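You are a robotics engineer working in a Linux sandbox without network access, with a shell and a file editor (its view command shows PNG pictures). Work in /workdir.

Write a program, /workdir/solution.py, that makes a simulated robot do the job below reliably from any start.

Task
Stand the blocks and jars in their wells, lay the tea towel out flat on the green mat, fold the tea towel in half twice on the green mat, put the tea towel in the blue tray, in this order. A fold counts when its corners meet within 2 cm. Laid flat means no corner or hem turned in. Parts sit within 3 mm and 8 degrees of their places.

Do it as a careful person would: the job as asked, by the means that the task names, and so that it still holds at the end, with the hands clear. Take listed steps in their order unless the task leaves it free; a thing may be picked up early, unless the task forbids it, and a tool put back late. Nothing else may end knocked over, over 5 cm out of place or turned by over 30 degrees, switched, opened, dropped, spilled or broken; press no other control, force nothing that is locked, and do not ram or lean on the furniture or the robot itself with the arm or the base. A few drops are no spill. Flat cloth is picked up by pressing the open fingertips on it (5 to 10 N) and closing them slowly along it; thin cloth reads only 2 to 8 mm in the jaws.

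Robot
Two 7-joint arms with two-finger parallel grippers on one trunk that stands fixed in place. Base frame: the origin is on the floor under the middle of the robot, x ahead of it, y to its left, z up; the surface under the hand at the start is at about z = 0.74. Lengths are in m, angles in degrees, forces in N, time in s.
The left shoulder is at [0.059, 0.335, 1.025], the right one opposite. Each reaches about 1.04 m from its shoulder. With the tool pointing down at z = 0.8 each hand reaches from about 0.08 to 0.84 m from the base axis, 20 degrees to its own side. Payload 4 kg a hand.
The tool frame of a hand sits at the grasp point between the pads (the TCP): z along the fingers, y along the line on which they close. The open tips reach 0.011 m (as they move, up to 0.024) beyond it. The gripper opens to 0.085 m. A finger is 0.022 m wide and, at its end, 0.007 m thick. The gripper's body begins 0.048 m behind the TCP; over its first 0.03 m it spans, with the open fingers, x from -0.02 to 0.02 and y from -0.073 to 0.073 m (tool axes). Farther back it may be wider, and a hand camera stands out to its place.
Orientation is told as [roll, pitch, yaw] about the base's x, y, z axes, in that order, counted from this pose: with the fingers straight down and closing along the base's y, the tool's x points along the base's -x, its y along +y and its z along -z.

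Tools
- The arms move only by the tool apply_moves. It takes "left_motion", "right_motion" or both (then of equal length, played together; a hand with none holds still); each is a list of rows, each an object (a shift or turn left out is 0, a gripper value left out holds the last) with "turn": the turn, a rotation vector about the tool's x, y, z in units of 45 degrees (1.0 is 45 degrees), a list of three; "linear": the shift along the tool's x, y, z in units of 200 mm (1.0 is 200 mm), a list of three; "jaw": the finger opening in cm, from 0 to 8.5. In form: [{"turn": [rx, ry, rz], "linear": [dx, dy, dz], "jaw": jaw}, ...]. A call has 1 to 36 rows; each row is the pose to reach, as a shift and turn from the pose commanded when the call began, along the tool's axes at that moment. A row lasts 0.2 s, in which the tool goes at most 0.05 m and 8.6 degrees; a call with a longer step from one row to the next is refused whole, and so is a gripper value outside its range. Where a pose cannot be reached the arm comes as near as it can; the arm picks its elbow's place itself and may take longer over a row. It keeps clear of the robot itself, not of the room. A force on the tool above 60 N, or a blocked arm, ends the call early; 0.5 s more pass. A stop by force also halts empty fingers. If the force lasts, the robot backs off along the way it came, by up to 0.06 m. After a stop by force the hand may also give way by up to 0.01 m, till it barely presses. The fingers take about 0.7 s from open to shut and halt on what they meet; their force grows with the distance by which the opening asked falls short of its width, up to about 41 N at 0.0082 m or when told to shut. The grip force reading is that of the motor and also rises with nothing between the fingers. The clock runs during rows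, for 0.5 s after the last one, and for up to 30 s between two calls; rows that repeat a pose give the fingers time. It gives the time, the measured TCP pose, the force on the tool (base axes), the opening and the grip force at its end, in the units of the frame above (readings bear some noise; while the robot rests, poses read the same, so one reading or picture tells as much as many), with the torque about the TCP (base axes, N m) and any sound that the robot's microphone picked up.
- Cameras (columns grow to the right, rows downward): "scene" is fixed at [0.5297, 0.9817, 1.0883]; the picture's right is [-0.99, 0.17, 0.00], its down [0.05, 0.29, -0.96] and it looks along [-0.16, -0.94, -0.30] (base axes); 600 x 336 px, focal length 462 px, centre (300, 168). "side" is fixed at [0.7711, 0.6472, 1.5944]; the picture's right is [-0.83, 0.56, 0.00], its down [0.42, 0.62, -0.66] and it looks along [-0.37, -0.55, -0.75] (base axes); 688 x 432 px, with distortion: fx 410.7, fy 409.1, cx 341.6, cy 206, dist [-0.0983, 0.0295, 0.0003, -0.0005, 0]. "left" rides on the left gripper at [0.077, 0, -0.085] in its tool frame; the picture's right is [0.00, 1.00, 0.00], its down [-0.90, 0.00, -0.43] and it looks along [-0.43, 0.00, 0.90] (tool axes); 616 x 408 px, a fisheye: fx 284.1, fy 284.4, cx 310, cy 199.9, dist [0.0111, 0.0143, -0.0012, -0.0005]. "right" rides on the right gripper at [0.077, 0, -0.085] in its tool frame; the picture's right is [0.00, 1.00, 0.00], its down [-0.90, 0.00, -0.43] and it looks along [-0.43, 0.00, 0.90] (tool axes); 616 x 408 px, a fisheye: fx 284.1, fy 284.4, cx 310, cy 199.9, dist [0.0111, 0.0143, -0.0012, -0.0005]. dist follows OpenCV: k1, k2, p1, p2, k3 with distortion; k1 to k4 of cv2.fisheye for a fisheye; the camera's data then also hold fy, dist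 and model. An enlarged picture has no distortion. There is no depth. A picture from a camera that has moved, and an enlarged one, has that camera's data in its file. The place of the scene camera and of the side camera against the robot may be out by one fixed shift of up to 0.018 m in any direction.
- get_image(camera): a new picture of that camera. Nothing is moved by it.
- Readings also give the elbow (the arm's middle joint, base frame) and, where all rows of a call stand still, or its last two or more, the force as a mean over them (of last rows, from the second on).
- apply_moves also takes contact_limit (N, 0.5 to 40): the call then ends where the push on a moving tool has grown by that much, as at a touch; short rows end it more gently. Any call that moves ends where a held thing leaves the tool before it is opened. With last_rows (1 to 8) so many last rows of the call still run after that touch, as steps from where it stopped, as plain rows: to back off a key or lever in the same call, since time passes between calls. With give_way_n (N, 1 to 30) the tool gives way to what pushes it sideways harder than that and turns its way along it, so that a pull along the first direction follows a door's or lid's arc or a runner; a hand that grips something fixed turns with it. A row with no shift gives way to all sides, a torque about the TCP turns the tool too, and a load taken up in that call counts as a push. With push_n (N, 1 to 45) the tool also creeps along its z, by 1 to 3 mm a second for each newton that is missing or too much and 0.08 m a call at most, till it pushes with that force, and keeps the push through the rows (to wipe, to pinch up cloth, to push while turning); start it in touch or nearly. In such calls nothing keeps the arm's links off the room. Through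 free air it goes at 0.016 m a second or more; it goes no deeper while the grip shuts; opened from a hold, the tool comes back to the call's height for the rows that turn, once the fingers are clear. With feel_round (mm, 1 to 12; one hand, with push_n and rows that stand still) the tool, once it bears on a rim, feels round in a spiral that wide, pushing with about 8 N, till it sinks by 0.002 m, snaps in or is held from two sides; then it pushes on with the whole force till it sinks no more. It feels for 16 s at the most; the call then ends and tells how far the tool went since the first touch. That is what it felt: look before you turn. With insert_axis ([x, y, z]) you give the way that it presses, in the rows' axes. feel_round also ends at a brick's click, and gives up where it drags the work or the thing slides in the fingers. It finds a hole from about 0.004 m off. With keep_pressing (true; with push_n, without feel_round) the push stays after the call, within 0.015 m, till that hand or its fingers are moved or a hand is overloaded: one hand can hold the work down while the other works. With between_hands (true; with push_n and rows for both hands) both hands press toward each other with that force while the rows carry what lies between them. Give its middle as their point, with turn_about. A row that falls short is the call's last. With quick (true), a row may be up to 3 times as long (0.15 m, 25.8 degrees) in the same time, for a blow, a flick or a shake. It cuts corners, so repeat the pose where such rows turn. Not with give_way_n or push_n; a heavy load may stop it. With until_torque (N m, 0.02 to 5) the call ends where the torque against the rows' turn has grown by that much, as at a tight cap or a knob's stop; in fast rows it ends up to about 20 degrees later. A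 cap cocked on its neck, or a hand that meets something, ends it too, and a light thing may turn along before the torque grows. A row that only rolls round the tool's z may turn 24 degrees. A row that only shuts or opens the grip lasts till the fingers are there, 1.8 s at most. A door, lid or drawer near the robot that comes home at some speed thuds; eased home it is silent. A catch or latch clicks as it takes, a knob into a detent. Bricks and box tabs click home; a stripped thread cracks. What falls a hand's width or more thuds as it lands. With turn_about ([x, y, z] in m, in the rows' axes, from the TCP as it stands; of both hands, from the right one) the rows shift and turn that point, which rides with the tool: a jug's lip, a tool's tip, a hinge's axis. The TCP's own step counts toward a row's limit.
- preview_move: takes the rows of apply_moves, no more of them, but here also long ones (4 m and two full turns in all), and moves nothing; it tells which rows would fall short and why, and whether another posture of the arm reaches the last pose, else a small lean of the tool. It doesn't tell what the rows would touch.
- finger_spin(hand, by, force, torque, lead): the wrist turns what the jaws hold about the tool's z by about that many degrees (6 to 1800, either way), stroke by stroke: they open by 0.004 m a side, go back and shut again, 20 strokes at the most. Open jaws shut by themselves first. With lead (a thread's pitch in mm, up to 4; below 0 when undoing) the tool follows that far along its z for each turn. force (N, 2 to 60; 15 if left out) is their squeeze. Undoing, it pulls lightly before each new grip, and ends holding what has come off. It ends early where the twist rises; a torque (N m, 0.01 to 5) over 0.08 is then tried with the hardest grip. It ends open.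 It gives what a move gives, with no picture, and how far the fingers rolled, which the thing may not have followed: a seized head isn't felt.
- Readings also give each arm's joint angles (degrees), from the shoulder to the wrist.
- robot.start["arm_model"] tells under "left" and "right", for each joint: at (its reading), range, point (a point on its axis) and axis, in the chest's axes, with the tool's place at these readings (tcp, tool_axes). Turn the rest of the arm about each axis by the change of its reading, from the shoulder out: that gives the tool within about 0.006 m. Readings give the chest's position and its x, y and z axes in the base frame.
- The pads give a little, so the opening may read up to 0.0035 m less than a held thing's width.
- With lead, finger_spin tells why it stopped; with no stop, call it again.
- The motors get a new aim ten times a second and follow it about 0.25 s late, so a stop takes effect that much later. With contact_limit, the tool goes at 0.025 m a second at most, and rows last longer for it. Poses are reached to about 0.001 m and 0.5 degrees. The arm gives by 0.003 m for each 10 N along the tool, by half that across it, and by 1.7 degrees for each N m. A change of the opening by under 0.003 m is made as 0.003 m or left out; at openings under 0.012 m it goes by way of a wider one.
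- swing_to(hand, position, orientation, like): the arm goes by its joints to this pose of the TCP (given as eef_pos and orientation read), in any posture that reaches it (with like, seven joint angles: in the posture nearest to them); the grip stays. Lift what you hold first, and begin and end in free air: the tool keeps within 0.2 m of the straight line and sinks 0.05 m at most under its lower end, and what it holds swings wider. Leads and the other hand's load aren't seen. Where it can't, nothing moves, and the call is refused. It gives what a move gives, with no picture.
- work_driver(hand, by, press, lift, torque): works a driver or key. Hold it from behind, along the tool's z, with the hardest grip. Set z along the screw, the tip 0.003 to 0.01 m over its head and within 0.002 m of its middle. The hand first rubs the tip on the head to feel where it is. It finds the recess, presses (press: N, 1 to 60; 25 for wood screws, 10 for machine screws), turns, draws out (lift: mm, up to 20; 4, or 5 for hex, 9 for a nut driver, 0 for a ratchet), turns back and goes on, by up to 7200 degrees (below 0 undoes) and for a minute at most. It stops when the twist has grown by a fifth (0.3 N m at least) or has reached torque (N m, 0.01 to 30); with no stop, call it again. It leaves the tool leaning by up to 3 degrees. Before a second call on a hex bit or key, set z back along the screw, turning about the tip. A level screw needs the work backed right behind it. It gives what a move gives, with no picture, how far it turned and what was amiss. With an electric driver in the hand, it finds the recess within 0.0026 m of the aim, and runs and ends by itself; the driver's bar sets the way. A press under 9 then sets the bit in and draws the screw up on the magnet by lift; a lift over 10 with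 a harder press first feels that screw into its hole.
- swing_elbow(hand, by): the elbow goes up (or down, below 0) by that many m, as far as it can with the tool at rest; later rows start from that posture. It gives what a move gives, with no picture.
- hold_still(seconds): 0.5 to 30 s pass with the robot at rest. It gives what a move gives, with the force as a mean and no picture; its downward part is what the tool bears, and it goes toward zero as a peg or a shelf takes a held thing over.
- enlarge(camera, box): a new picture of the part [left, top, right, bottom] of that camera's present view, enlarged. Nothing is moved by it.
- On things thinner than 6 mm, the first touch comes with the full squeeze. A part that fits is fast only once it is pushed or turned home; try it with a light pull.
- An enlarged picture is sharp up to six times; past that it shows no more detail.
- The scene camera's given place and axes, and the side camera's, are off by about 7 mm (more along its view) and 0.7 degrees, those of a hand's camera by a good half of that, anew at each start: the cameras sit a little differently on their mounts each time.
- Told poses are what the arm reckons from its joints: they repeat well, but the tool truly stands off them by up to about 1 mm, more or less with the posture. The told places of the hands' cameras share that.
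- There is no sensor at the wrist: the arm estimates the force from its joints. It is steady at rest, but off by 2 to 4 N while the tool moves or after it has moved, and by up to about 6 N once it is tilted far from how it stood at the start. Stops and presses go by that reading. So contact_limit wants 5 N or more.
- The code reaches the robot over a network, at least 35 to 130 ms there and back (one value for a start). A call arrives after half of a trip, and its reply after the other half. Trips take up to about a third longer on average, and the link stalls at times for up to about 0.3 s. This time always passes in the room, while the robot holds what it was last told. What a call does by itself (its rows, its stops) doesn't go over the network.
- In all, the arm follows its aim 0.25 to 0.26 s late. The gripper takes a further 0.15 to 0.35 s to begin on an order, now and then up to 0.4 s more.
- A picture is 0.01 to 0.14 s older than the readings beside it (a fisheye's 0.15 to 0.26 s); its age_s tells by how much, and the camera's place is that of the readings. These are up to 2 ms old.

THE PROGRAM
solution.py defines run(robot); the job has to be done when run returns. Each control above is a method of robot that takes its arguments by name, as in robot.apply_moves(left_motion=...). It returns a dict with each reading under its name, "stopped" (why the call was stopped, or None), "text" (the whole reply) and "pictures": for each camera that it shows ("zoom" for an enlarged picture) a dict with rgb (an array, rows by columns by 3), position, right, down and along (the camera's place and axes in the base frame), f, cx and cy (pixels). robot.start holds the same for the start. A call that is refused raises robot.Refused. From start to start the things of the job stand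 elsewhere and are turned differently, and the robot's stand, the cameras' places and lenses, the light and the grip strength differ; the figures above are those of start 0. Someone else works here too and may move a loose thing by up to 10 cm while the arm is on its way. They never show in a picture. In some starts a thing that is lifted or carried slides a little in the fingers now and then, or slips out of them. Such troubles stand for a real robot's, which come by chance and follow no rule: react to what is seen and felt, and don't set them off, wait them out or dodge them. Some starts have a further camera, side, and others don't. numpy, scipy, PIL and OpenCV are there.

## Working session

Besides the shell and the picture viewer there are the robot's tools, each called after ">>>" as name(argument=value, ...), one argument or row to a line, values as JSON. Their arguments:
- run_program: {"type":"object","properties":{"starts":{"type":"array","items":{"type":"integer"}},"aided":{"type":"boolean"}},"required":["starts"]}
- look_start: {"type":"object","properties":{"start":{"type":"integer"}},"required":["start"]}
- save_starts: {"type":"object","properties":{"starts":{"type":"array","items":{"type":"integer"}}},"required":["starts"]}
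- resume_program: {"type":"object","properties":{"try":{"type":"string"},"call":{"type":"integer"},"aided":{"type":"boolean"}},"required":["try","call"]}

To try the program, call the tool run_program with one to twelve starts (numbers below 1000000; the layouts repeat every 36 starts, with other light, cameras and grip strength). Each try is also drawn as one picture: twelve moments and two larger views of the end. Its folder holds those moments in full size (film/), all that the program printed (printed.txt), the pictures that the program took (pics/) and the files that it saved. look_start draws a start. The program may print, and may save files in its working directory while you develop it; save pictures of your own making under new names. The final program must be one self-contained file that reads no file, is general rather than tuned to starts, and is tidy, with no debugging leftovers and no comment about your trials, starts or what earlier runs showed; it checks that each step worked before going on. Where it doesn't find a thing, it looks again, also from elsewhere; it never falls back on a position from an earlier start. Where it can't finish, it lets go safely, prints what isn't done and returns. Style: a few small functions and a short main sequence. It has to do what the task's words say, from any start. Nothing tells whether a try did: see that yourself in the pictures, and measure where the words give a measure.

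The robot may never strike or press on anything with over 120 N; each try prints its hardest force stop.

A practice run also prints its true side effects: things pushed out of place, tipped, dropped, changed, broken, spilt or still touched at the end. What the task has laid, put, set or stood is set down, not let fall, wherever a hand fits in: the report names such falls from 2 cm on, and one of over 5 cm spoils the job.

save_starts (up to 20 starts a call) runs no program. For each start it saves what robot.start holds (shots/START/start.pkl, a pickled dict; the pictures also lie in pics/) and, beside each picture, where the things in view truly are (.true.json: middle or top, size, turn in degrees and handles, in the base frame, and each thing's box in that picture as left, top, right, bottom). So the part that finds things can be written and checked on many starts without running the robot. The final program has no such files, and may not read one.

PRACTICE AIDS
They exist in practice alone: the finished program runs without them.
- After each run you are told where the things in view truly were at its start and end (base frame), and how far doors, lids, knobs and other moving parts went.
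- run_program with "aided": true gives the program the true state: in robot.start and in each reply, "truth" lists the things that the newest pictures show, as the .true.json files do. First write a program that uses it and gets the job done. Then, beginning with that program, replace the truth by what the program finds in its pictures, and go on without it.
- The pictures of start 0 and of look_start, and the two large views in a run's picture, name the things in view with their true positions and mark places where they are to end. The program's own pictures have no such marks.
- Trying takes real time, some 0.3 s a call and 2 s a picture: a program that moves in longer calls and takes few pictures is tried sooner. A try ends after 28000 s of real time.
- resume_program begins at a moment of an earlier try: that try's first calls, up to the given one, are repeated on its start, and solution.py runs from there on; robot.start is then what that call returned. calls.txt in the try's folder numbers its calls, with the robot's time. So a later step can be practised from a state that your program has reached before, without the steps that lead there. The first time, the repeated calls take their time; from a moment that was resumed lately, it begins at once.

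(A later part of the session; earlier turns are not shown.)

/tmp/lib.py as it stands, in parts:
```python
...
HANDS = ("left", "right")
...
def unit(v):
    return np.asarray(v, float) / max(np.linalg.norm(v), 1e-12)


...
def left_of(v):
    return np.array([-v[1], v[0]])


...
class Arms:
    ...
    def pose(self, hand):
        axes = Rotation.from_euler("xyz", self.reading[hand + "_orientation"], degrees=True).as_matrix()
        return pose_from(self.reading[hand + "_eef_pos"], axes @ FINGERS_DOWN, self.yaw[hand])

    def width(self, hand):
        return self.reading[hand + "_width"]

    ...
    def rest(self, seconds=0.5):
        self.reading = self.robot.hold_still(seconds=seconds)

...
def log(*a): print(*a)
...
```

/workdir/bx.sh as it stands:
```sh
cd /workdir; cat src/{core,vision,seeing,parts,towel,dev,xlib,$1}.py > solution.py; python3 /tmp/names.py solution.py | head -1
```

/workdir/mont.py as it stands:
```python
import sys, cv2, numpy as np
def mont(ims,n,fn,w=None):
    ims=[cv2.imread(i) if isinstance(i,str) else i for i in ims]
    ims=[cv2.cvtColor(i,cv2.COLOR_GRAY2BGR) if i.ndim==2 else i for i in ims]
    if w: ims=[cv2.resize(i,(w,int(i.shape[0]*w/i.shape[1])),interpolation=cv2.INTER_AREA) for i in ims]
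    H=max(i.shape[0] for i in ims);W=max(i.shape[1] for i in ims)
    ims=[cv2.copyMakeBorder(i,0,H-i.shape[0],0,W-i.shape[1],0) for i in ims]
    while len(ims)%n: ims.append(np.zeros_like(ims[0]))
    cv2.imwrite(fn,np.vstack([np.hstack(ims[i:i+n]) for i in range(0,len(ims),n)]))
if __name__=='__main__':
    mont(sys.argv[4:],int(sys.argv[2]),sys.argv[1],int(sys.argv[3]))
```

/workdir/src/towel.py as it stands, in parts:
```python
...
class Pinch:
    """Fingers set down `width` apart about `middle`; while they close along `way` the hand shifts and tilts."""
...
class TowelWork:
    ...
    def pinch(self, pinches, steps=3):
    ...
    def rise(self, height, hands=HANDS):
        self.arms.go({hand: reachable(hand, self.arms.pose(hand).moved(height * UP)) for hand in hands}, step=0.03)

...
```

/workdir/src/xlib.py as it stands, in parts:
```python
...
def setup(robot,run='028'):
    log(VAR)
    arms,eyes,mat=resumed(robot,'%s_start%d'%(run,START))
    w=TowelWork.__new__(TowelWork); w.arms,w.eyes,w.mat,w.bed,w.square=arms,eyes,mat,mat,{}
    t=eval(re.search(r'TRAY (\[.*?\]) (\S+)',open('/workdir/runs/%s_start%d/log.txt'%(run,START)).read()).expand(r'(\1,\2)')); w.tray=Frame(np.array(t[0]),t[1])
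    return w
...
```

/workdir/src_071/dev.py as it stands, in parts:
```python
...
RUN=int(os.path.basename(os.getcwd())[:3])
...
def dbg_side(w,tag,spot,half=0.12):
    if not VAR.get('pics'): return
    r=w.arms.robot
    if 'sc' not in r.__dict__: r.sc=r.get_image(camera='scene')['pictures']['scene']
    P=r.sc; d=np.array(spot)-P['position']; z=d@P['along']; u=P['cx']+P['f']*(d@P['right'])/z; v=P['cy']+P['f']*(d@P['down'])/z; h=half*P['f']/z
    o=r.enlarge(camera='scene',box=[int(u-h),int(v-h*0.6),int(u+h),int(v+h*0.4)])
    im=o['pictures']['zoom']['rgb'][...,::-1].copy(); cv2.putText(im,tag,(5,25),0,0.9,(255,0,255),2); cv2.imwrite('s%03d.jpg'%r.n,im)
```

```bash
cd /workdir; cat > sm.py <<'E'
import sys,glob,cv2,re
from mont import mont
# usage: sm.py run cols width start:first:last ...
ims=[]
for a in sys.argv[4:]:
    s,lo,hi=a.split(':'); d=glob.glob('runs/%s_start%s'%(sys.argv[1],s))[0]
    for f in sorted(glob.glob(d+'/s[0-9]*.jpg'))[int(lo) if lo else None:int(hi) if hi else None]:
        im=cv2.imread(f); cv2.putText(im,s+' '+f[-7:-4],(5,55),0,0.9,(0,255,255),2); ims.append(im)
mont(ims,int(sys.argv[2]),'v/m.png',int(sys.argv[3]))
E
for s in 183 184 202; do echo $s; grep -E '^REL (pinched|missed|down|ironed)|^behind' runs/073_start$s/log.txt | cut -c1-120 | head -18; done; python3 sm.py 073 6 310 183:: 
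```

```text
183
REL pinched [[153 -8 6] [147 -4 27] [-156 8 1] [-144 4 0]] at [421, 90] spread 310 w 11.1 10.5
behind left 77 64 0.0111
behind right 77 0 0.0101
REL missed [[168 -14 0] [122 -7 70] [-150 13 1] [-140 8 0]] at [416, 85] spread 319 w 11.1 10.1
REL down [[161 -5 0] [147 -5 25] [-160 7 1] [-149 2 0]] at [425, 91] spread 321 w 11.1 9.7
REL ironed [[160 -7 1] [155 1 0] [-163 5 1] [-152 0 0]] at [428, 93] spread 323 w 53.6 53.1
REL pinched [[154 -12 1] [146 -4 29] [-156 11 1] [-145 5 0]] at [422, 88] spread 311 w 11.5 6.1
behind left 77 61 0.0115
behind right 77 0 0.0061
REL missed [[167 -16 0] [122 -6 72] [-150 14 1] [-139 8 0]] at [416, 84] spread 319 w 11.5 6.1
REL down [[162 -7 0] [146 -5 28] [-160 9 1] [-149 3 0]] at [426, 90] spread 322 w 11.5 6.1
REL ironed [[160 -8 1] [156 0 0] [-163 7 1] [-152 1 0]] at [429, 92] spread 323 w 53.6 52.7
REL pinched [[151 -14 11] [149 -6 24] [-155 12 1] [-145 8 0]] at [424, 86] spread 307 w 12.4 6.7
behind left 77 0 0.0124
behind right 77 0 0.0063
REL down [[56 -8 5] [21 -6 44] [-44 10 2] [-34 4 0]] at [313, 90] spread 102 w 11.5 6.3
REL ironed [[72 -22 5] [-26 12 6] [-28 8 1] [-18 2 0]] at [288, 94] spread 104 w 53.1 53.1
184
REL pinched [[-149 16 0] [-141 20 0] [146 -28 40] [143 -6 11]] at [411, 78] spread 301 w 2.3 5.7
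behind left 77 61 0.0023
behind right 77 0 0.0057
REL missed [[-142 15 0] [-134 19 0] [108 -22 83] [166 -11 0]] at [404, 78] spread 309 w 2.3 5.7
REL down [[-154 12 0] [-146 16 0] [142 -28 44] [156 2 0]] at [416, 82] spread 310 w 2.3 5.7
REL ironed [[-159 1 0] [-151 5 0] [156 -1 8] [154 -4 0]] at [421, 92] spread 315 w 53.6 53.6
REL pinched [[-148 6 0] [-139 10 0] [135 -1 17] [152 -16 0]] at [410, 87] spread 301 w 4.2 6.1
behind left 77 0 0.0042
behind right 77 0 0.0061
REL down [[-30 2 0] [-23 6 0] [14 2 20] [39 -10 15]] at [290, 90] spread 72 w 4.2 6.1
REL ironed [[0 -2 0] [8 3 0] [-12 -3 1] [6 1 11]] at [258, 96] spread 21 w 53.6 53.2
REL pinched [[142 -4 8] [155 -2 16] [-149 16 2] [-148 -10 0]] at [410, 72] spread 305 w 9.1 12.2
behind left 77 1 0.0087
behind right 77 0 0.0122
REL down [[32 -6 16] [16 1 51] [-26 16 4] [-22 -11 0]] at [280, 72] spread 65 w 3.0 12.2
REL ironed [[7 -14 11] [-7 14 3] [-2 13 0] [2 -13 0]] at [239, 75] spread 32 w 53.6 52.8
202
REL pinched [[158 -16 5] [146 -2 25] [-158 10 4] [-145 8 0]] at [596, 86] spread 317 w 11.9 8.9
behind left 77 68 0.0119
behind right 77 0 0.0083
REL missed [[171 -17 0] [122 -8 68] [-153 13 4] [-140 12 0]] at [591, 82] spread 325 w 11.9 8.3
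REL down [[165 -12 5] [143 -4 30] [-161 8 4] [-148 7 0]] at [599, 87] spread 327 w 11.9 8.3
REL ironed [[161 -25 1] [152 -16 2] [-162 21 4] [-150 19 0]] at [666, 102] spread 326 w 52.8 53.5
```

View /workdir/v/m.png

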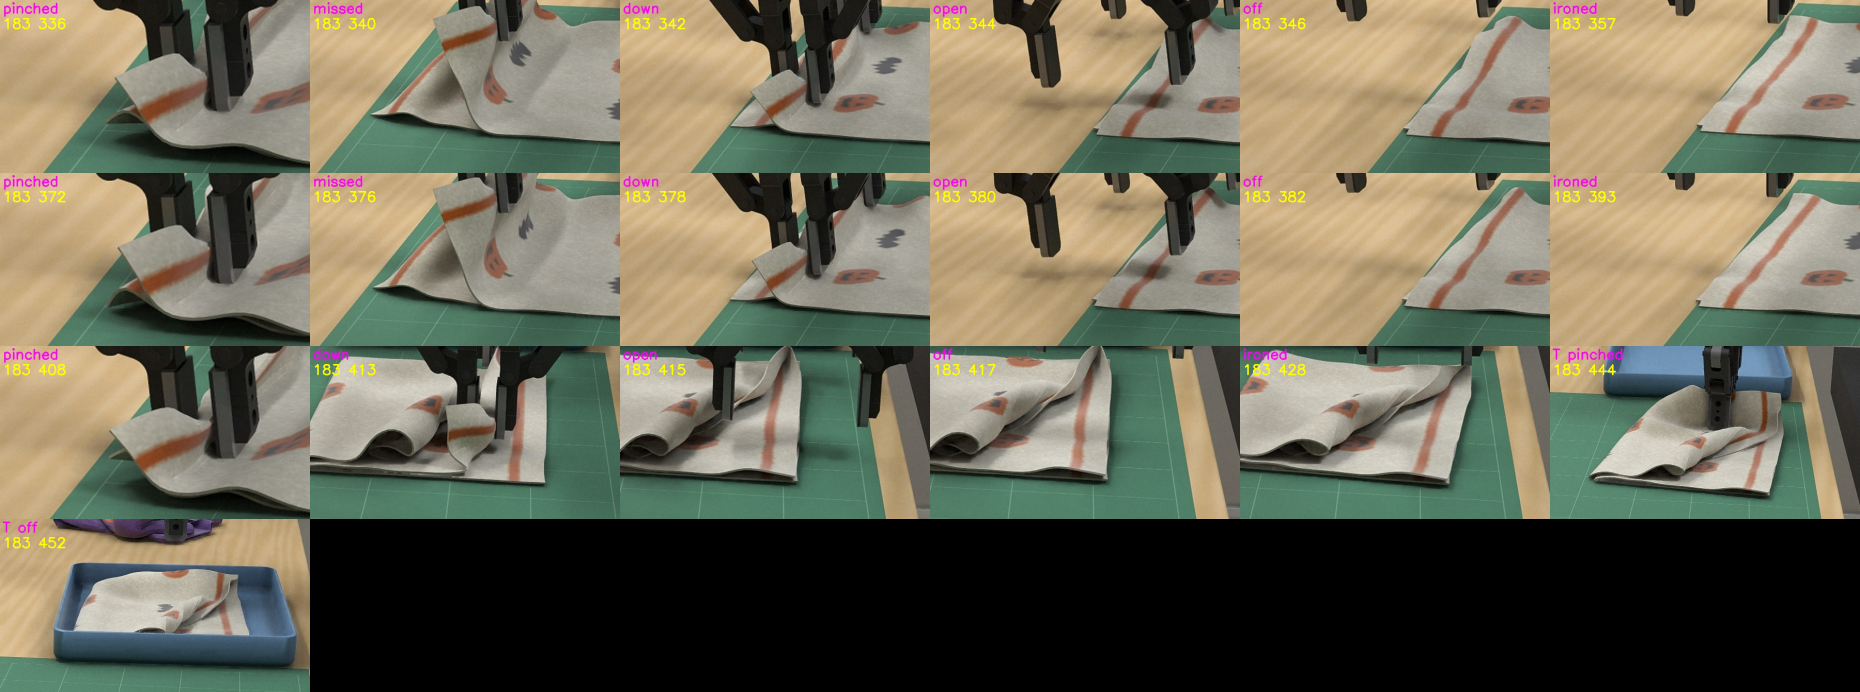

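```bash
cd /workdir; grep -c "REL missed" runs/065_*/log.txt | tr '\n' ' ' | sed 's/runs.065_start//g;s/.log.txt//g'; echo; for s in 157 168 196 201 206 210; do echo $s; grep -E '^REL (pinched|down|off|T pinched)' runs/073_start$s/log.txt | cut -c1-120 | head -8; done; python3 sm.py 073 7 270 168:0:7 196:0:7 201:0:7 206:0:7 210:0:7 157:0:5 210:-2: 157:5:10
```

```text
145:0 146:0 148:0 157:0 161:0 162:0 165:0 168:1 171:0 173:0 175:0 179:0 
157
REL pinched [[146 -5 11] [139 -18 12] [-138 13 7] [-147 9 0]] at [495, 100] spread 294 w 6.2 10.9
REL down [[21 6 19] [30 -16 28] [-21 7 7] [-30 3 0]] at [376, 106] spread 69 w 5.9 10.9
REL off [[11 5 15] [-10 -11 11] [4 4 6] [-4 1 0]] at [349, 108] spread 27 w 80.0 80.7
REL pinched [[139 -12 13] [153 -14 9] [-143 16 10] [-150 10 0]] at [485, 90] spread 304 w 2.7 6.6
REL down [[21 -7 20] [37 -16 16] [-26 15 11] [-31 9 0]] at [364, 92] spread 74 w 2.7 5.9
REL off [[7 -9 11] [28 -8 11] [-16 13 3] [-19 4 0]] at [349, 96] spread 50 w 80.0 80.7
168
REL pinched [[149 -19 16] [152 -8 24] [-153 15 2] [-147 13 0]] at [472, 80] spread 307 w 5.1 9.7
REL down [[26 -10 23] [30 -7 46] [-32 9 2] [-24 7 0]] at [350, 86] spread 77 w 4.4 9.1
REL off [[14 -5 18] [-6 3 17] [-8 2 4] [-2 0 0]] at [320, 92] spread 27 w 80.0 80.4
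REL T pinched [[13 -2 16] [-5 3 11] [-7 1 4] [-1 -2 0]] at [318, 93] spread 24 w 84.7 8.7
196
REL pinched [[150 -10 5] [150 -3 16] [-154 9 4] [-146 3 1]] at [494, 120] spread 306 w 7.2 8.4
REL down [[26 -2 18] [28 2 33] [-31 3 4] [-22 -3 1]] at [363, 125] spread 66 w 4.0 7.9
REL off [[9 -2 21] [-6 4 16] [-6 2 5] [2 -4 1]] at [337, 132] spread 22 w 80.8 80.4
REL T pinched [[6 -1 11] [-6 5 5] [-4 2 3] [4 -5 0]] at [332, 133] spread 16 w 85.2 3.2
201
REL pinched [[144 -2 2] [146 2 20] [-156 7 2] [-136 -8 0]] at [598, 180] spread 303 w 5.9 5.9
REL down [[23 1 11] [30 0 28] [-37 7 3] [-15 -8 0]] at [477, 180] spread 72 w 5.6 4.3
REL off [[1 2 28] [-8 8 25] [-9 4 4] [15 -14 0]] at [443, 186] spread 41 w 79.9 79.9
REL T pinched [[1 6 24] [-7 12 22] [-9 2 1] [14 -18 0]] at [440, 194] spread 43 w 84.8 8.5
206
REL pinched [[-149 14 0] [-148 16 3] [145 -12 20] [153 -16 2]] at [539, 158] spread 303 w 4.3 8.1
REL down [[-35 15 0] [-33 16 5] [29 -8 30] [38 -23 21]] at [422, 156] spread 85 w 4.1 7.6
REL off [[-1 5 0] [0 7 1] [-7 -10 19] [7 -2 26]] at [388, 167] spread 28 w 79.9 80.5
REL T pinched [[1 2 0] [3 6 1] [-8 -8 15] [4 0 16]] at [393, 182] spread 22 w 85.3 10.0
210
REL pinched [[-148 4 1] [-143 4 0] [141 -4 2] [150 -4 11]] at [462, 92] spread 298 w 9.2 7.9
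REL down [[-30 0 1] [-26 0 0] [24 -2 18] [32 0 28]] at [342, 94] spread 68 w 6.8 5.5
REL off [[-10 -2 2] [-6 -2 0] [20 -2 21] [-6 4 13]] at [320, 96] spread 36 w 80.3 80.7
REL T pinched [[-8 -1 2] [-2 -2 0] [14 -3 21] [-4 5 5]] at [320, 103] spread 29 w 85.1 12.1
```

View /workdir/v/m.png

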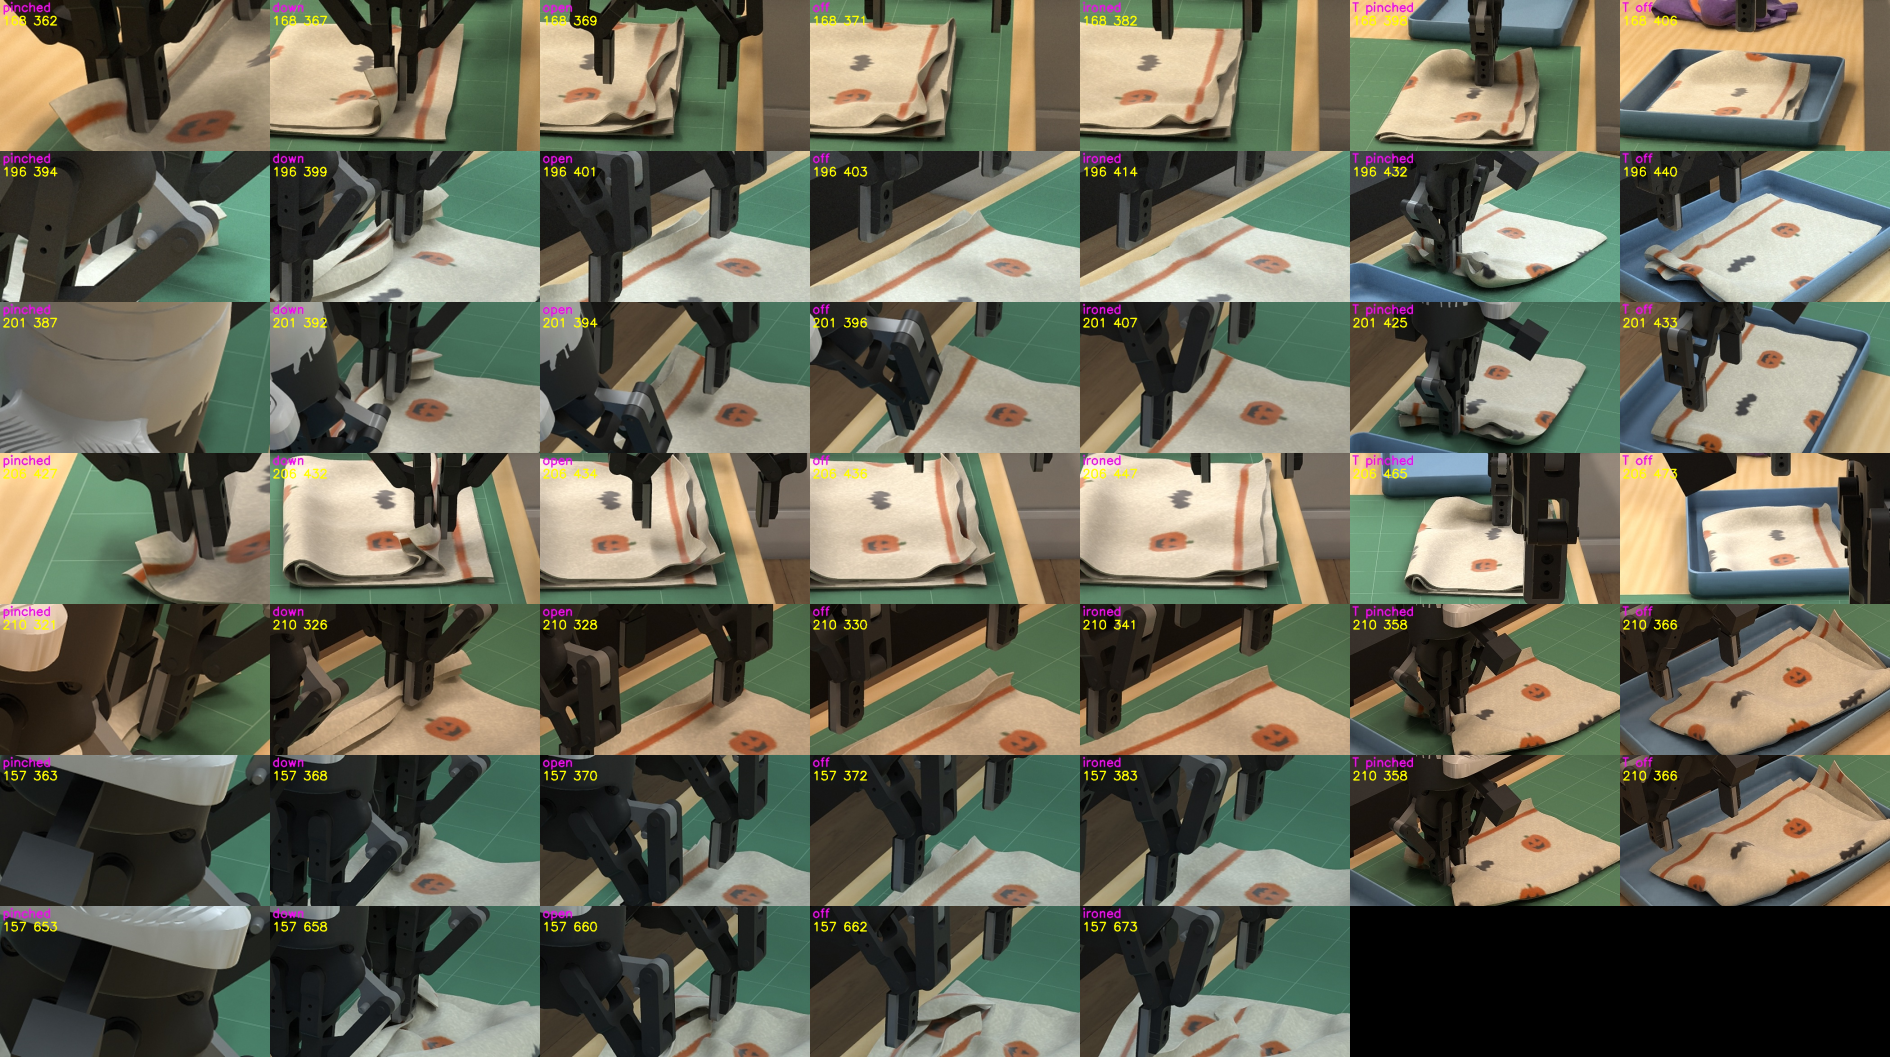

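```bash
cd /workdir; for d in runs/02[5-9]_* runs/03*_* runs/04*_* runs/05[0-4]_*; do [ -f $d/log.txt ] || continue; n=$(awk '/^# /{c=$2} /^== FLAT/{print c; exit}' $d/log.txt); [ -n "$n" ] && echo -n "${d:5}:$n:$(grep -m1 CAL $d/log.txt | awk '{print $8}') "; done; echo; grep -n "== FLAT" -B4 -A16 runs/028_start115/log.txt | cut -c1-150 | head -24; sed -n '108,114p' runs/028_start115/calls.txt | cut -c1-100
```

```text
028_start109:109:0.4035, 028_start115:107:0.5029, 028_start125:123:0.4024, 028_start130:183:0.6034, 028_start134:201:0.5527, 028_start137:148:0.5532, 028_start139:106:0.5029, 028_start140:99:0.5032, 028_start141:108:0.5024, 028_start143:135:0.4025, 044_start253:407:0.403, 044_start261:297:0.4028, 044_start262:383:0.5533, 044_start274:320:0.6055, 044_start278:446:0.5524, 044_start281:316:0.5527, 044_start283:554:0.5026, 044_start284:309:0.504, 044_start285:316:0.5026, 044_start287:374:0.4016, 
127-# 107 enlarge 1s    
128-SEE 107 area 1.00 tips [1.15, 1.15, 1.15, 1.13] motifs 15 hems [(1, 454), (7, 452)] 
129-TOWEL [[665 -108 742] [664 347 741] [348 350 741] [351 -106 741]] 1.0 0.747 | 01 455 23 456 12 316 30 314
130-== None
131:== FLAT
132-# 108 swing_to 2s 231.8 l [0.648 0.1208 0.9001] [-0.1 0.0 179.4] F[0.0 0.4 -0.1] w0.0851 g0 e[0.36 0.23 1.3]  
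133-# 109 mv 2s 233.3 l [0.6476 0.1195 0.822] [-0.1 0.0 179.4] F[0.5 -0.6 0.2] w0.0481 g0 e[0.38 0.22 1.27]  
134-# 110 swing_to 4s 237.5 r [0.359 0.124 0.9] [0.2 0.0 179.2] F[1.3 0.4 0.9] w0.0403 g0 e[0.21 -0.11 1.35]  
135-# 111 mv 2s 239.0 r [0.3596 0.1242 0.8221] [-0.2 0.1 179.2] F[0.4 -0.7 1.7] w0.0485 g0 e[0.23 -0.09 1.32]  
136-# 112 mv 2s 240.0 l [0.6479 0.1208 0.7715] [0.3 -0.1 178.9] F[-0.3 2.0 2.1] w0.0481 g0 e[0.4 0.22 1.25] | r [0.359 0.1237 0.7725] [-0.1 0.0 179.7]
137-# 113 mv 3s 241.2 l [0.6473 0.1202 0.7631] [0.2 0.0 179.4] F[0.9 2.7 2.6] w0.0481 g0 e[0.4 0.22 1.24] | r [0.3598 0.1243 0.7633] [-0.1 0.1 179.2] 
138-# 114 mv 16s 245.0 l [0.6497 0.1183 0.7653] [0.0 0.4 179.6] F[-0.5 1.3 7.3] w0.0022 g42 e[0.4 0.21 1.24] | r [0.3597 0.124 0.7658] [-0.1 -0.1 179.
139-# 115 mv 11s 247.4 l [0.6487 0.1204 1.0084] [-0.2 0.0 179.8] F[0.2 0.0 -1.4] w0.0022 g43 e[0.36 0.25 1.3] | r [0.3593 0.1243 1.012] [0.0 -0.2 179.
140-# 116 mv 9s 249.3 l [0.6435 0.2593 0.9806] [0.3 0.2 -180.0] F[-0.2 0.6 -1.7] w0.0022 g43 e[0.35 0.37 1.33] | r [0.3532 0.2609 0.9799] [0.2 0.1 180
141-# 117 hold_still 5s 250.4   
142-# 118 mv 31s 255.1 l [0.6437 -0.0391 0.7704] [-0.2 0.1 -179.6] F[0.3 1.4 0.5] w0.0022 g43 e[0.42 0.16 1.17] | r [0.3519 -0.0386 0.7711] [-0.2 0.0 
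143-# 119 mv 8s 256.7 l [0.6431 -0.0389 0.7694] [-0.1 0.1 -179.4] F[1.0 1.4 0.0] w0.0352 g0 e[0.42 0.16 1.17] | r [0.3518 -0.0387 0.7712] [-0.1 0.0 -1
144-# 120 mv 2s 257.7 l [0.644 -0.0394 0.8298] [-0.1 -0.1 -179.4] F[2.1 1.6 -1.6] w0.0352 g0 e[0.41 0.16 1.19] | r [0.352 -0.0391 0.831] [-0.2 0.1 -18
145-# 121 mv 1s 258.9 r [0.3523 -0.0388 0.9002] [-0.2 0.1 -180.0] F[1.5 -1.9 -0.1] w0.0352 g0 e[0.19 -0.22 1.41]  
146-# 122 swing_to 3s 262.5 r [0.4501 -0.4002 0.9698] [-0.1 0.1 -180.0] F[-0.9 1.0 0.1] w0.0352 g0 e[0.18 -0.35 1.43]  
147-# 123 mv 1s 263.7 l [0.6432 -0.0392 0.8996] [0.3 0.8 -179.5] F[1.5 0.9 -0.6] w0.0352 g0 e[0.4 0.16 1.21]  
108 231.8 s swing_to
109 233.3 s apply_moves
110 237.5 s swing_to
111 239.0 s apply_moves
112 240.0 s apply_moves
113 241.2 s apply_moves
114 245.0 s apply_moves
```

```bash
cd /workdir; cat > src/e17.py <<'E'
VAR=dict(steps=12,tries=1,bias=0,pics=1,out=0.036,over=0.003)
def corners(w):
    for _ in range(2):
        for t in w.arms.robot.last.get('truth',[]):
            if t['name']=='tea towel': return np.array(t['own_corners'])
        w.arms.robot.get_image(camera='scene')
def hang(w,width,steps,dF,dN,inset=0.015,lean=0):
    c=corners(w)[:,:2]; pairs=sorted([(0,1),(3,2)],key=lambda p:-c[list(p),0].mean()); P={}
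    for hand,p,d,s in zip(HANDS,pairs,(dF,dN),(1,-1)):
        a,b=sorted(p,key=lambda j:-c[j,1]); u=unit(c[a]-c[b])
        P[hand]=Pinch((c[a]+c[b])/2+d/1000*u+s*inset*left_of(u),u,width=width/1000,lean=np.array([lean,0.]))
    w.pinch(P,steps); dbg_side(w,'%d %d %d %d'%(width,steps,dF,dN),w.arms.pose('right').pos,0.04)
    W=[w.arms.width(h)*1000 for h in HANDS]; w.rise(0.26); w.arms.rest(0.5); r=corners(w); out=[]
    for hand,p in zip(HANDS,pairs):
        a,b=sorted(p,key=lambda j:-c[j,1]); h=w.arms.pose(hand).pos
        out.append('dz %+.0f dx %+.0f len %.0f'%((r[b,2]-r[a,2])*1000,(r[a,0]-r[b,0])*1000,(h[2]-r[[a,b],2].mean())*1000))
    log('HANG',width,steps,dF,dN,inset,lean,'w',np.round(W,1),*out)
PLAN={74:(48,3,4,-4),75:(36,3,4,-4),76:(60,3,4,-4),77:(48,12,4,-4)}
def run(robot):
    try:
        w=setup(robot); hang(w,*PLAN[RUN])
    except Exception as e:
        import traceback; log(traceback.format_exc()[-700:])
E
bash bx.sh e17
```

```text
undefined {}
```

>>> resume_program(
  try="028_start115",
  call=107,
  aided=true,
)

```text
start 115: the program ran to its end; ended at 250 s after 14 calls; force stops 0; side effects: tea towel is still touched; picture: runs/074_start115/film.png
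truly, at the start (base frame, m): round printing block middle [0.457, 0.418, 0.769], turned -142.0 degrees; square printing block middle [0.378, 0.557, 0.769], turned -70.0 degrees; oblong printing block middle [0.473, 0.495, 0.769], turned -82.0 degrees; three-sided printing block middle [0.396, 0.446, 0.769], turned 175.0 degrees; six-sided printing block middle [0.463, 0.557, 0.769], turned -78.0 degrees; ink jar middle [0.362, 0.375, 0.752], turned 0.0 degrees; ink jar middle [0.391, 0.494, 0.77], turned -126.0 degrees; tea towel middle [0.542, 0.165, 0.76], its own corners [[0.561, 0.021, 0.741], [0.602, 0.188, 0.741], [0.487, 0.256, 0.741], [0.476, 0.145, 0.741]], 26% lying open; green mat top [0.503, 0.12, 0.74], turned -90.0 degrees; linen tray top [0.437, -0.308, 0.744], turned -90.0 degrees; printing set board middle [0.513, 0.495, 0.748], turned -90.0 degrees; printing block holder middle [0.598, 0.495, 0.758], turned -90.0 degrees
truly, at the end (base frame, m): round printing block middle [0.457, 0.419, 0.769], turned -142.0 degrees; square printing block middle [0.378, 0.558, 0.769], turned -70.0 degrees; oblong printing block middle [0.473, 0.496, 0.769], turned -82.0 degrees; three-sided printing block middle [0.396, 0.447, 0.769], turned 175.0 degrees; six-sided printing block middle [0.463, 0.558, 0.769], turned -78.0 degrees; ink jar middle [0.36, 0.381, 0.752], turned 0.0 degrees; ink jar middle [0.391, 0.495, 0.77], turned -126.0 degrees; tea towel middle [0.505, 0.121, 0.894], its own corners [[0.665, 0.122, 0.785], [0.661, 0.124, 0.784], [0.346, 0.122, 0.784], [0.353, 0.121, 0.786]], 6% lying open; green mat top [0.503, 0.12, 0.74], turned -90.0 degrees; linen tray top [0.437, -0.308, 0.744], turned -90.0 degrees
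```

>>> resume_program(
  try="028_start115",
  call=107,
  aided=true,
)

```text
start 115: the program ran to its end; ended at 257 s after 14 calls; force stops 0; side effects: tea towel is still touched; picture: runs/075_start115/film.png
truly, at the start (base frame, m): round printing block middle [0.457, 0.418, 0.769], turned -142.0 degrees; square printing block middle [0.378, 0.557, 0.769], turned -70.0 degrees; oblong printing block middle [0.473, 0.495, 0.769], turned -82.0 degrees; three-sided printing block middle [0.396, 0.446, 0.769], turned 175.0 degrees; six-sided printing block middle [0.463, 0.557, 0.769], turned -78.0 degrees; ink jar middle [0.362, 0.375, 0.752], turned 0.0 degrees; ink jar middle [0.391, 0.494, 0.77], turned -126.0 degrees; tea towel middle [0.542, 0.165, 0.76], its own corners [[0.561, 0.021, 0.741], [0.602, 0.188, 0.741], [0.487, 0.256, 0.741], [0.476, 0.145, 0.741]], 26% lying open; green mat top [0.503, 0.12, 0.74], turned -90.0 degrees; linen tray top [0.437, -0.308, 0.744], turned -90.0 degrees; printing set board middle [0.513, 0.495, 0.748], turned -90.0 degrees; printing block holder middle [0.598, 0.495, 0.758], turned -90.0 degrees
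truly, at the end (base frame, m): round printing block middle [0.457, 0.419, 0.769], turned -142.0 degrees; square printing block middle [0.378, 0.558, 0.769], turned -70.0 degrees; oblong printing block middle [0.473, 0.496, 0.769], turned -82.0 degrees; three-sided printing block middle [0.396, 0.447, 0.769], turned 175.0 degrees; six-sided printing block middle [0.463, 0.558, 0.769], turned -78.0 degrees; ink jar middle [0.36, 0.381, 0.752], turned 0.0 degrees; ink jar middle [0.391, 0.495, 0.77], turned -126.0 degrees; tea towel middle [0.505, 0.119, 0.893], its own corners [[0.663, 0.119, 0.785], [0.659, 0.12, 0.782], [0.345, 0.123, 0.785], [0.354, 0.123, 0.786]], 6% lying open; green mat top [0.503, 0.12, 0.74], turned -90.0 degrees; linen tray top [0.437, -0.308, 0.744], turned -90.0 degrees
```

>>> resume_program(
  try="028_start115",
  call=107,
  aided=true,
)

```text
start 115: the program ran to its end; ended at 252 s after 15 calls; force stops 0; side effects: tea towel is still touched; picture: runs/076_start115/film.png
truly, at the start (base frame, m): round printing block middle [0.457, 0.418, 0.769], turned -142.0 degrees; square printing block middle [0.378, 0.557, 0.769], turned -70.0 degrees; oblong printing block middle [0.473, 0.495, 0.769], turned -82.0 degrees; three-sided printing block middle [0.396, 0.446, 0.769], turned 175.0 degrees; six-sided printing block middle [0.463, 0.557, 0.769], turned -78.0 degrees; ink jar middle [0.362, 0.375, 0.752], turned 0.0 degrees; ink jar middle [0.391, 0.494, 0.77], turned -126.0 degrees; tea towel middle [0.542, 0.165, 0.76], its own corners [[0.561, 0.021, 0.741], [0.602, 0.188, 0.741], [0.487, 0.256, 0.741], [0.476, 0.145, 0.741]], 26% lying open; green mat top [0.503, 0.12, 0.74], turned -90.0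 degrees; linen tray top [0.437, -0.308, 0.744], turned -90.0 degrees; printing set board middle [0.513, 0.495, 0.748], turned -90.0 degrees; printing block holder middle [0.598, 0.495, 0.758], turned -90.0 degrees
truly, at the end (base frame, m): round printing block middle [0.457, 0.419, 0.769], turned -142.0 degrees; square printing block middle [0.378, 0.558, 0.769], turned -70.0 degrees; oblong printing block middle [0.473, 0.496, 0.769], turned -82.0 degrees; three-sided printing block middle [0.396, 0.447, 0.769], turned 175.0 degrees; six-sided printing block middle [0.463, 0.558, 0.769], turned -78.0 degrees; ink jar middle [0.36, 0.381, 0.752], turned 0.0 degrees; ink jar middle [0.391, 0.495, 0.77], turned -126.0 degrees; tea towel middle [0.506, 0.121, 0.901], its own corners [[0.654, 0.124, 0.783], [0.672, 0.125, 0.803], [0.361, 0.122, 0.782], [0.344, 0.129, 0.804]], 8% lying open; green mat top [0.503, 0.12, 0.74], turned -90.0 degrees; linen tray top [0.437, -0.308, 0.744], turned -90.0 degrees
```

>>> resume_program(
  try="028_start115",
  call=107,
  aided=true,
)

```text
start 115: the program ran to its end; ended at 251 s after 14 calls; force stops 0; side effects: tea towel is still touched; picture: runs/077_start115/film.png
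truly, at the start (base frame, m): round printing block middle [0.457, 0.418, 0.769], turned -142.0 degrees; square printing block middle [0.378, 0.557, 0.769], turned -70.0 degrees; oblong printing block middle [0.473, 0.495, 0.769], turned -82.0 degrees; three-sided printing block middle [0.396, 0.446, 0.769], turned 175.0 degrees; six-sided printing block middle [0.463, 0.557, 0.769], turned -78.0 degrees; ink jar middle [0.362, 0.375, 0.752], turned 0.0 degrees; ink jar middle [0.391, 0.494, 0.77], turned -126.0 degrees; tea towel middle [0.542, 0.165, 0.76], its own corners [[0.561, 0.021, 0.741], [0.602, 0.188, 0.741], [0.487, 0.256, 0.741], [0.476, 0.145, 0.741]], 26% lying open; green mat top [0.503, 0.12, 0.74], turned -90.0 degrees; linen tray top [0.437, -0.308, 0.744], turned -90.0 degrees; printing set board middle [0.513, 0.495, 0.748], turned -90.0 degrees; printing block holder middle [0.598, 0.495, 0.758], turned -90.0 degrees
truly, at the end (base frame, m): round printing block middle [0.457, 0.419, 0.769], turned -142.0 degrees; square printing block middle [0.378, 0.558, 0.769], turned -70.0 degrees; oblong printing block middle [0.473, 0.496, 0.769], turned -82.0 degrees; three-sided printing block middle [0.396, 0.447, 0.769], turned 175.0 degrees; six-sided printing block middle [0.463, 0.558, 0.769], turned -78.0 degrees; ink jar middle [0.36, 0.381, 0.752], turned 0.0 degrees; ink jar middle [0.391, 0.495, 0.77], turned -126.0 degrees; tea towel middle [0.504, 0.121, 0.894], its own corners [[0.665, 0.118, 0.784], [0.659, 0.12, 0.784], [0.345, 0.125, 0.785], [0.353, 0.124, 0.787]], 6% lying open; green mat top [0.503, 0.12, 0.74], turned -90.0 degrees; linen tray top [0.437, -0.308, 0.744], turned -90.0 degrees
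```

```bash
cd /workdir; grep -h "HANG\|Error" runs/07[4-7]_*/log.txt; python3 mont.py v/m.png 4 390 runs/07[4-7]_*/s*.jpg
```

```text
HANG 48 3 4 -4 0.015 0 w [2.2, 2.2] dz +1 dx -4 len 236 dz +2 dx -7 len 237
HANG 36 3 4 -4 0.015 0 w [2.2, 3.0] dz +4 dx -4 len 238 dz +1 dx -9 len 238
HANG 60 3 4 -4 0.015 0 w [10.7, 11.1] dz -21 dx +18 len 228 dz +22 dx +18 len 229
HANG 48 12 4 -4 0.015 0 w [2.2, 2.2] dz +0 dx -6 len 236 dz +2 dx -8 len 237
```

```bash
cd /workdir; sed -i 's/^PLAN=.*/PLAN={78:(48,3,7,-7),79:(40,3,7,-7),80:(33,3,7,-7),81:(48,3,4,-4,0.015,20),82:(38,3,4,-4,0.015,20)}/' src/e17.py; bash bx.sh e17
```

```text
undefined {}
```

>>> resume_program(
  try="028_start115",
  call=107,
  aided=true,
)

```text
start 115: the program ran to its end; ended at 255 s after 14 calls; force stops 0; side effects: tea towel is still touched; picture: runs/078_start115/film.png
truly, at the start (base frame, m): round printing block middle [0.457, 0.418, 0.769], turned -142.0 degrees; square printing block middle [0.378, 0.557, 0.769], turned -70.0 degrees; oblong printing block middle [0.473, 0.495, 0.769], turned -82.0 degrees; three-sided printing block middle [0.396, 0.446, 0.769], turned 175.0 degrees; six-sided printing block middle [0.463, 0.557, 0.769], turned -78.0 degrees; ink jar middle [0.362, 0.375, 0.752], turned 0.0 degrees; ink jar middle [0.391, 0.494, 0.77], turned -126.0 degrees; tea towel middle [0.542, 0.165, 0.76], its own corners [[0.561, 0.021, 0.741], [0.602, 0.188, 0.741], [0.487, 0.256, 0.741], [0.476, 0.145, 0.741]], 26% lying open; green mat top [0.503, 0.12, 0.74], turned -90.0 degrees; linen tray top [0.437, -0.308, 0.744], turned -90.0 degrees; printing set board middle [0.513, 0.495, 0.748], turned -90.0 degrees; printing block holder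 middle [0.598, 0.495, 0.758], turned -90.0 degrees
truly, at the end (base frame, m): round printing block middle [0.457, 0.419, 0.769], turned -142.0 degrees; square printing block middle [0.378, 0.558, 0.769], turned -70.0 degrees; oblong printing block middle [0.473, 0.496, 0.769], turned -82.0 degrees; three-sided printing block middle [0.396, 0.447, 0.769], turned 175.0 degrees; six-sided printing block middle [0.463, 0.558, 0.769], turned -78.0 degrees; ink jar middle [0.36, 0.381, 0.752], turned 0.0 degrees; ink jar middle [0.391, 0.495, 0.77], turned -126.0 degrees; tea towel middle [0.505, 0.122, 0.894], its own corners [[0.666, 0.127, 0.785], [0.66, 0.129, 0.785], [0.346, 0.123, 0.784], [0.353, 0.122, 0.785]], 6% lying open; green mat top [0.503, 0.12, 0.74], turned -90.0 degrees; linen tray top [0.437, -0.308, 0.744], turned -90.0 degrees
```

>>> resume_program(
  try="028_start115",
  call=107,
  aided=true,
)

```text
start 115: the program ran to its end; ended at 254 s after 14 calls; force stops 0; side effects: tea towel is still touched; picture: runs/079_start115/film.png
truly, at the start (base frame, m): round printing block middle [0.457, 0.418, 0.769], turned -142.0 degrees; square printing block middle [0.378, 0.557, 0.769], turned -70.0 degrees; oblong printing block middle [0.473, 0.495, 0.769], turned -82.0 degrees; three-sided printing block middle [0.396, 0.446, 0.769], turned 175.0 degrees; six-sided printing block middle [0.463, 0.557, 0.769], turned -78.0 degrees; ink jar middle [0.362, 0.375, 0.752], turned 0.0 degrees; ink jar middle [0.391, 0.494, 0.77], turned -126.0 degrees; tea towel middle [0.542, 0.165, 0.76], its own corners [[0.561, 0.021, 0.741], [0.602, 0.188, 0.741], [0.487, 0.256, 0.741], [0.476, 0.145, 0.741]], 26% lying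 open; green mat top [0.503, 0.12, 0.74], turned -90.0 degrees; linen tray top [0.437, -0.308, 0.744], turned -90.0 degrees; printing set board middle [0.513, 0.495, 0.748], turned -90.0 degrees; printing block holder middle [0.598, 0.495, 0.758], turned -90.0 degrees
truly, at the end (base frame, m): round printing block middle [0.457, 0.419, 0.769], turned -142.0 degrees; square printing block middle [0.378, 0.558, 0.769], turned -70.0 degrees; oblong printing block middle [0.473, 0.496, 0.769], turned -82.0 degrees; three-sided printing block middle [0.396, 0.447, 0.769], turned 175.0 degrees; six-sided printing block middle [0.463, 0.558, 0.769], turned -78.0 degrees; ink jar middle [0.36, 0.381, 0.752], turned 0.0 degrees; ink jar middle [0.391, 0.495, 0.77], turned -126.0 degrees; tea towel middle [0.404, 0.115, 0.833], its own corners [[0.474, -0.005, 0.741], [0.502, 0.248, 0.741], [0.305, 0.094, 0.783], [0.382, 0.103, 0.81]], 25% lying open; green mat top [0.503, 0.12, 0.74], turned -90.0 degrees; linen tray top [0.437, -0.308, 0.744], turned -90.0 degrees
```

>>> resume_program(
  try="028_start115",
  call=107,
  aided=true,
)

```text
start 115: the program ran to its end; ended at 250 s after 10 calls; force stops 0; side effects: tea towel is still touched; picture: runs/080_start115/film.png
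truly, at the start (base frame, m): round printing block middle [0.457, 0.418, 0.769], turned -142.0 degrees; square printing block middle [0.378, 0.557, 0.769], turned -70.0 degrees; oblong printing block middle [0.473, 0.495, 0.769], turned -82.0 degrees; three-sided printing block middle [0.396, 0.446, 0.769], turned 175.0 degrees; six-sided printing block middle [0.463, 0.557, 0.769], turned -78.0 degrees; ink jar middle [0.362, 0.375, 0.752], turned 0.0 degrees; ink jar middle [0.391, 0.494, 0.77], turned -126.0 degrees; tea towel middle [0.542, 0.165, 0.76], its own corners [[0.561, 0.021, 0.741], [0.602, 0.188, 0.741], [0.487, 0.256, 0.741], [0.476, 0.145, 0.741]], 26% lying open; green mat top [0.503, 0.12, 0.74], turned -90.0 degrees; linen tray top [0.437, -0.308, 0.744], turned -90.0 degrees; printing set board middle [0.513, 0.495, 0.748], turned -90.0 degrees; printing block holder middle [0.598, 0.495, 0.758], turned -90.0 degrees
truly, at the end (base frame, m): round printing block middle [0.457, 0.419, 0.769], turned -142.0 degrees; square printing block middle [0.378, 0.558, 0.769], turned -70.0 degrees; oblong printing block middle [0.473, 0.496, 0.769], turned -82.0 degrees; three-sided printing block middle [0.396, 0.447, 0.769], turned 175.0 degrees; six-sided printing block middle [0.463, 0.558, 0.769], turned -78.0 degrees; ink jar middle [0.36, 0.381, 0.752], turned 0.0 degrees; ink jar middle [0.391, 0.495, 0.77], turned -126.0 degrees; tea towel middle [0.505, 0.12, 0.741], its own corners [[0.666, -0.104, 0.742], [0.662, 0.341, 0.741], [0.347, 0.341, 0.741], [0.351, -0.099, 0.741]], 98% lying open; green mat top [0.503, 0.12, 0.74], turned -90.0 degrees; linen tray top [0.437, -0.308, 0.744], turned -90.0 degrees; printing block holder middle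 [0.598, 0.496, 0.758], turned -90.0 degrees; printing set board middle [0.513, 0.496, 0.748], turned -90.0 degrees; blue tray middle [0.437, -0.308, 0.755], turned -90.0 degrees
```

>>> resume_program(
  try="028_start115",
  call=107,
  aided=true,
)

```text
start 115: the program ran to its end; ended at 252 s after 14 calls; force stops 0; side effects: tea towel is still touched; picture: runs/081_start115/film.png
truly, at the start (base frame, m): round printing block middle [0.457, 0.418, 0.769], turned -142.0 degrees; square printing block middle [0.378, 0.557, 0.769], turned -70.0 degrees; oblong printing block middle [0.473, 0.495, 0.769], turned -82.0 degrees; three-sided printing block middle [0.396, 0.446, 0.769], turned 175.0 degrees; six-sided printing block middle [0.463, 0.557, 0.769], turned -78.0 degrees; ink jar middle [0.362, 0.375, 0.752], turned 0.0 degrees; ink jar middle [0.391, 0.494, 0.77], turned -126.0 degrees; tea towel middle [0.542, 0.165, 0.76], its own corners [[0.561, 0.021, 0.741], [0.602, 0.188, 0.741], [0.487, 0.256, 0.741], [0.476, 0.145, 0.741]], 26% lying open; green mat top [0.503, 0.12, 0.74], turned -90.0 degrees; linen tray top [0.437, -0.308, 0.744], turned -90.0 degrees; printing set board middle [0.513, 0.495, 0.748], turned -90.0 degrees; printing block holder middle [0.598, 0.495, 0.758], turned -90.0 degrees
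truly, at the end (base frame, m): round printing block middle [0.457, 0.419, 0.769], turned -142.0 degrees; square printing block middle [0.378, 0.558, 0.769], turned -70.0 degrees; oblong printing block middle [0.473, 0.496, 0.769], turned -82.0 degrees; three-sided printing block middle [0.396, 0.447, 0.769], turned 175.0 degrees; six-sided printing block middle [0.463, 0.558, 0.769], turned -78.0 degrees; ink jar middle [0.36, 0.381, 0.752], turned 0.0 degrees; ink jar middle [0.391, 0.495, 0.77], turned -126.0 degrees; tea towel middle [0.506, 0.12, 0.893], its own corners [[0.666, 0.126, 0.784], [0.663, 0.129, 0.784], [0.347, 0.122, 0.784], [0.353, 0.121, 0.787]], 5% lying open; green mat top [0.503, 0.12, 0.74], turned -90.0 degrees; linen tray top [0.437, -0.308, 0.744], turned -90.0 degrees
```

>>> resume_program(
  try="028_start115",
  call=107,
  aided=true,
)

```text
start 115: the program ran to its end; ended at 257 s after 14 calls; force stops 0; side effects: tea towel is still touched; picture: runs/082_start115/film.png
truly, at the start (base frame, m): round printing block middle [0.457, 0.418, 0.769], turned -142.0 degrees; square printing block middle [0.378, 0.557, 0.769], turned -70.0 degrees; oblong printing block middle [0.473, 0.495, 0.769], turned -82.0 degrees; three-sided printing block middle [0.396, 0.446, 0.769], turned 175.0 degrees; six-sided printing block middle [0.463, 0.557, 0.769], turned -78.0 degrees; ink jar middle [0.362, 0.375, 0.752], turned 0.0 degrees; ink jar middle [0.391, 0.494, 0.77], turned -126.0 degrees; tea towel middle [0.542, 0.165, 0.76], its own corners [[0.561, 0.021, 0.741], [0.602, 0.188, 0.741], [0.487, 0.256, 0.741], [0.476, 0.145, 0.741]], 26% lying open; green mat top [0.503, 0.12, 0.74], turned -90.0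 degrees; linen tray top [0.437, -0.308, 0.744], turned -90.0 degrees; printing set board middle [0.513, 0.495, 0.748], turned -90.0 degrees; printing block holder middle [0.598, 0.495, 0.758], turned -90.0 degrees
truly, at the end (base frame, m): round printing block middle [0.457, 0.419, 0.769], turned -142.0 degrees; square printing block middle [0.378, 0.558, 0.769], turned -70.0 degrees; oblong printing block middle [0.473, 0.496, 0.769], turned -82.0 degrees; three-sided printing block middle [0.396, 0.447, 0.769], turned 175.0 degrees; six-sided printing block middle [0.463, 0.558, 0.769], turned -78.0 degrees; ink jar middle [0.36, 0.381, 0.752], turned 0.0 degrees; ink jar middle [0.391, 0.495, 0.77], turned -126.0 degrees; tea towel middle [0.507, 0.12, 0.895], its own corners [[0.669, 0.123, 0.787], [0.663, 0.127, 0.785], [0.348, 0.122, 0.785], [0.356, 0.121, 0.787]], 5% lying open; green mat top [0.503, 0.12, 0.74], turned -90.0 degrees; linen tray top [0.437, -0.308, 0.744], turned -90.0 degrees
```

```bash
cd /workdir; grep -h "HANG\|Error\|Trouble" runs/07[89]_*/log.txt runs/08[0-2]_*/log.txt; python3 mont.py v/m.png 5 330 runs/07[4-9]_*/s*.jpg runs/08[0-2]_*/s*.jpg
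```

```text
HANG 48 3 7 -7 0.015 0 w [2.2, 3.0] dz +0 dx -6 len 236 dz +2 dx -7 len 237
HANG 40 3 7 -7 0.015 0 w [1.1, 4.8] dz +0 dx +28 len 279 dz +27 dx -77 len 226
    raise Trouble(f"the {hand} hand has no cloth")
<run_path>.Trouble: the left hand has no cloth
HANG 48 3 4 -4 0.015 20 w [2.2, 2.2] dz +0 dx -3 len 237 dz +3 dx -6 len 239
HANG 38 3 4 -4 0.015 20 w [3.0, 3.0] dz +2 dx -6 len 234 dz +2 dx -8 len 240
```

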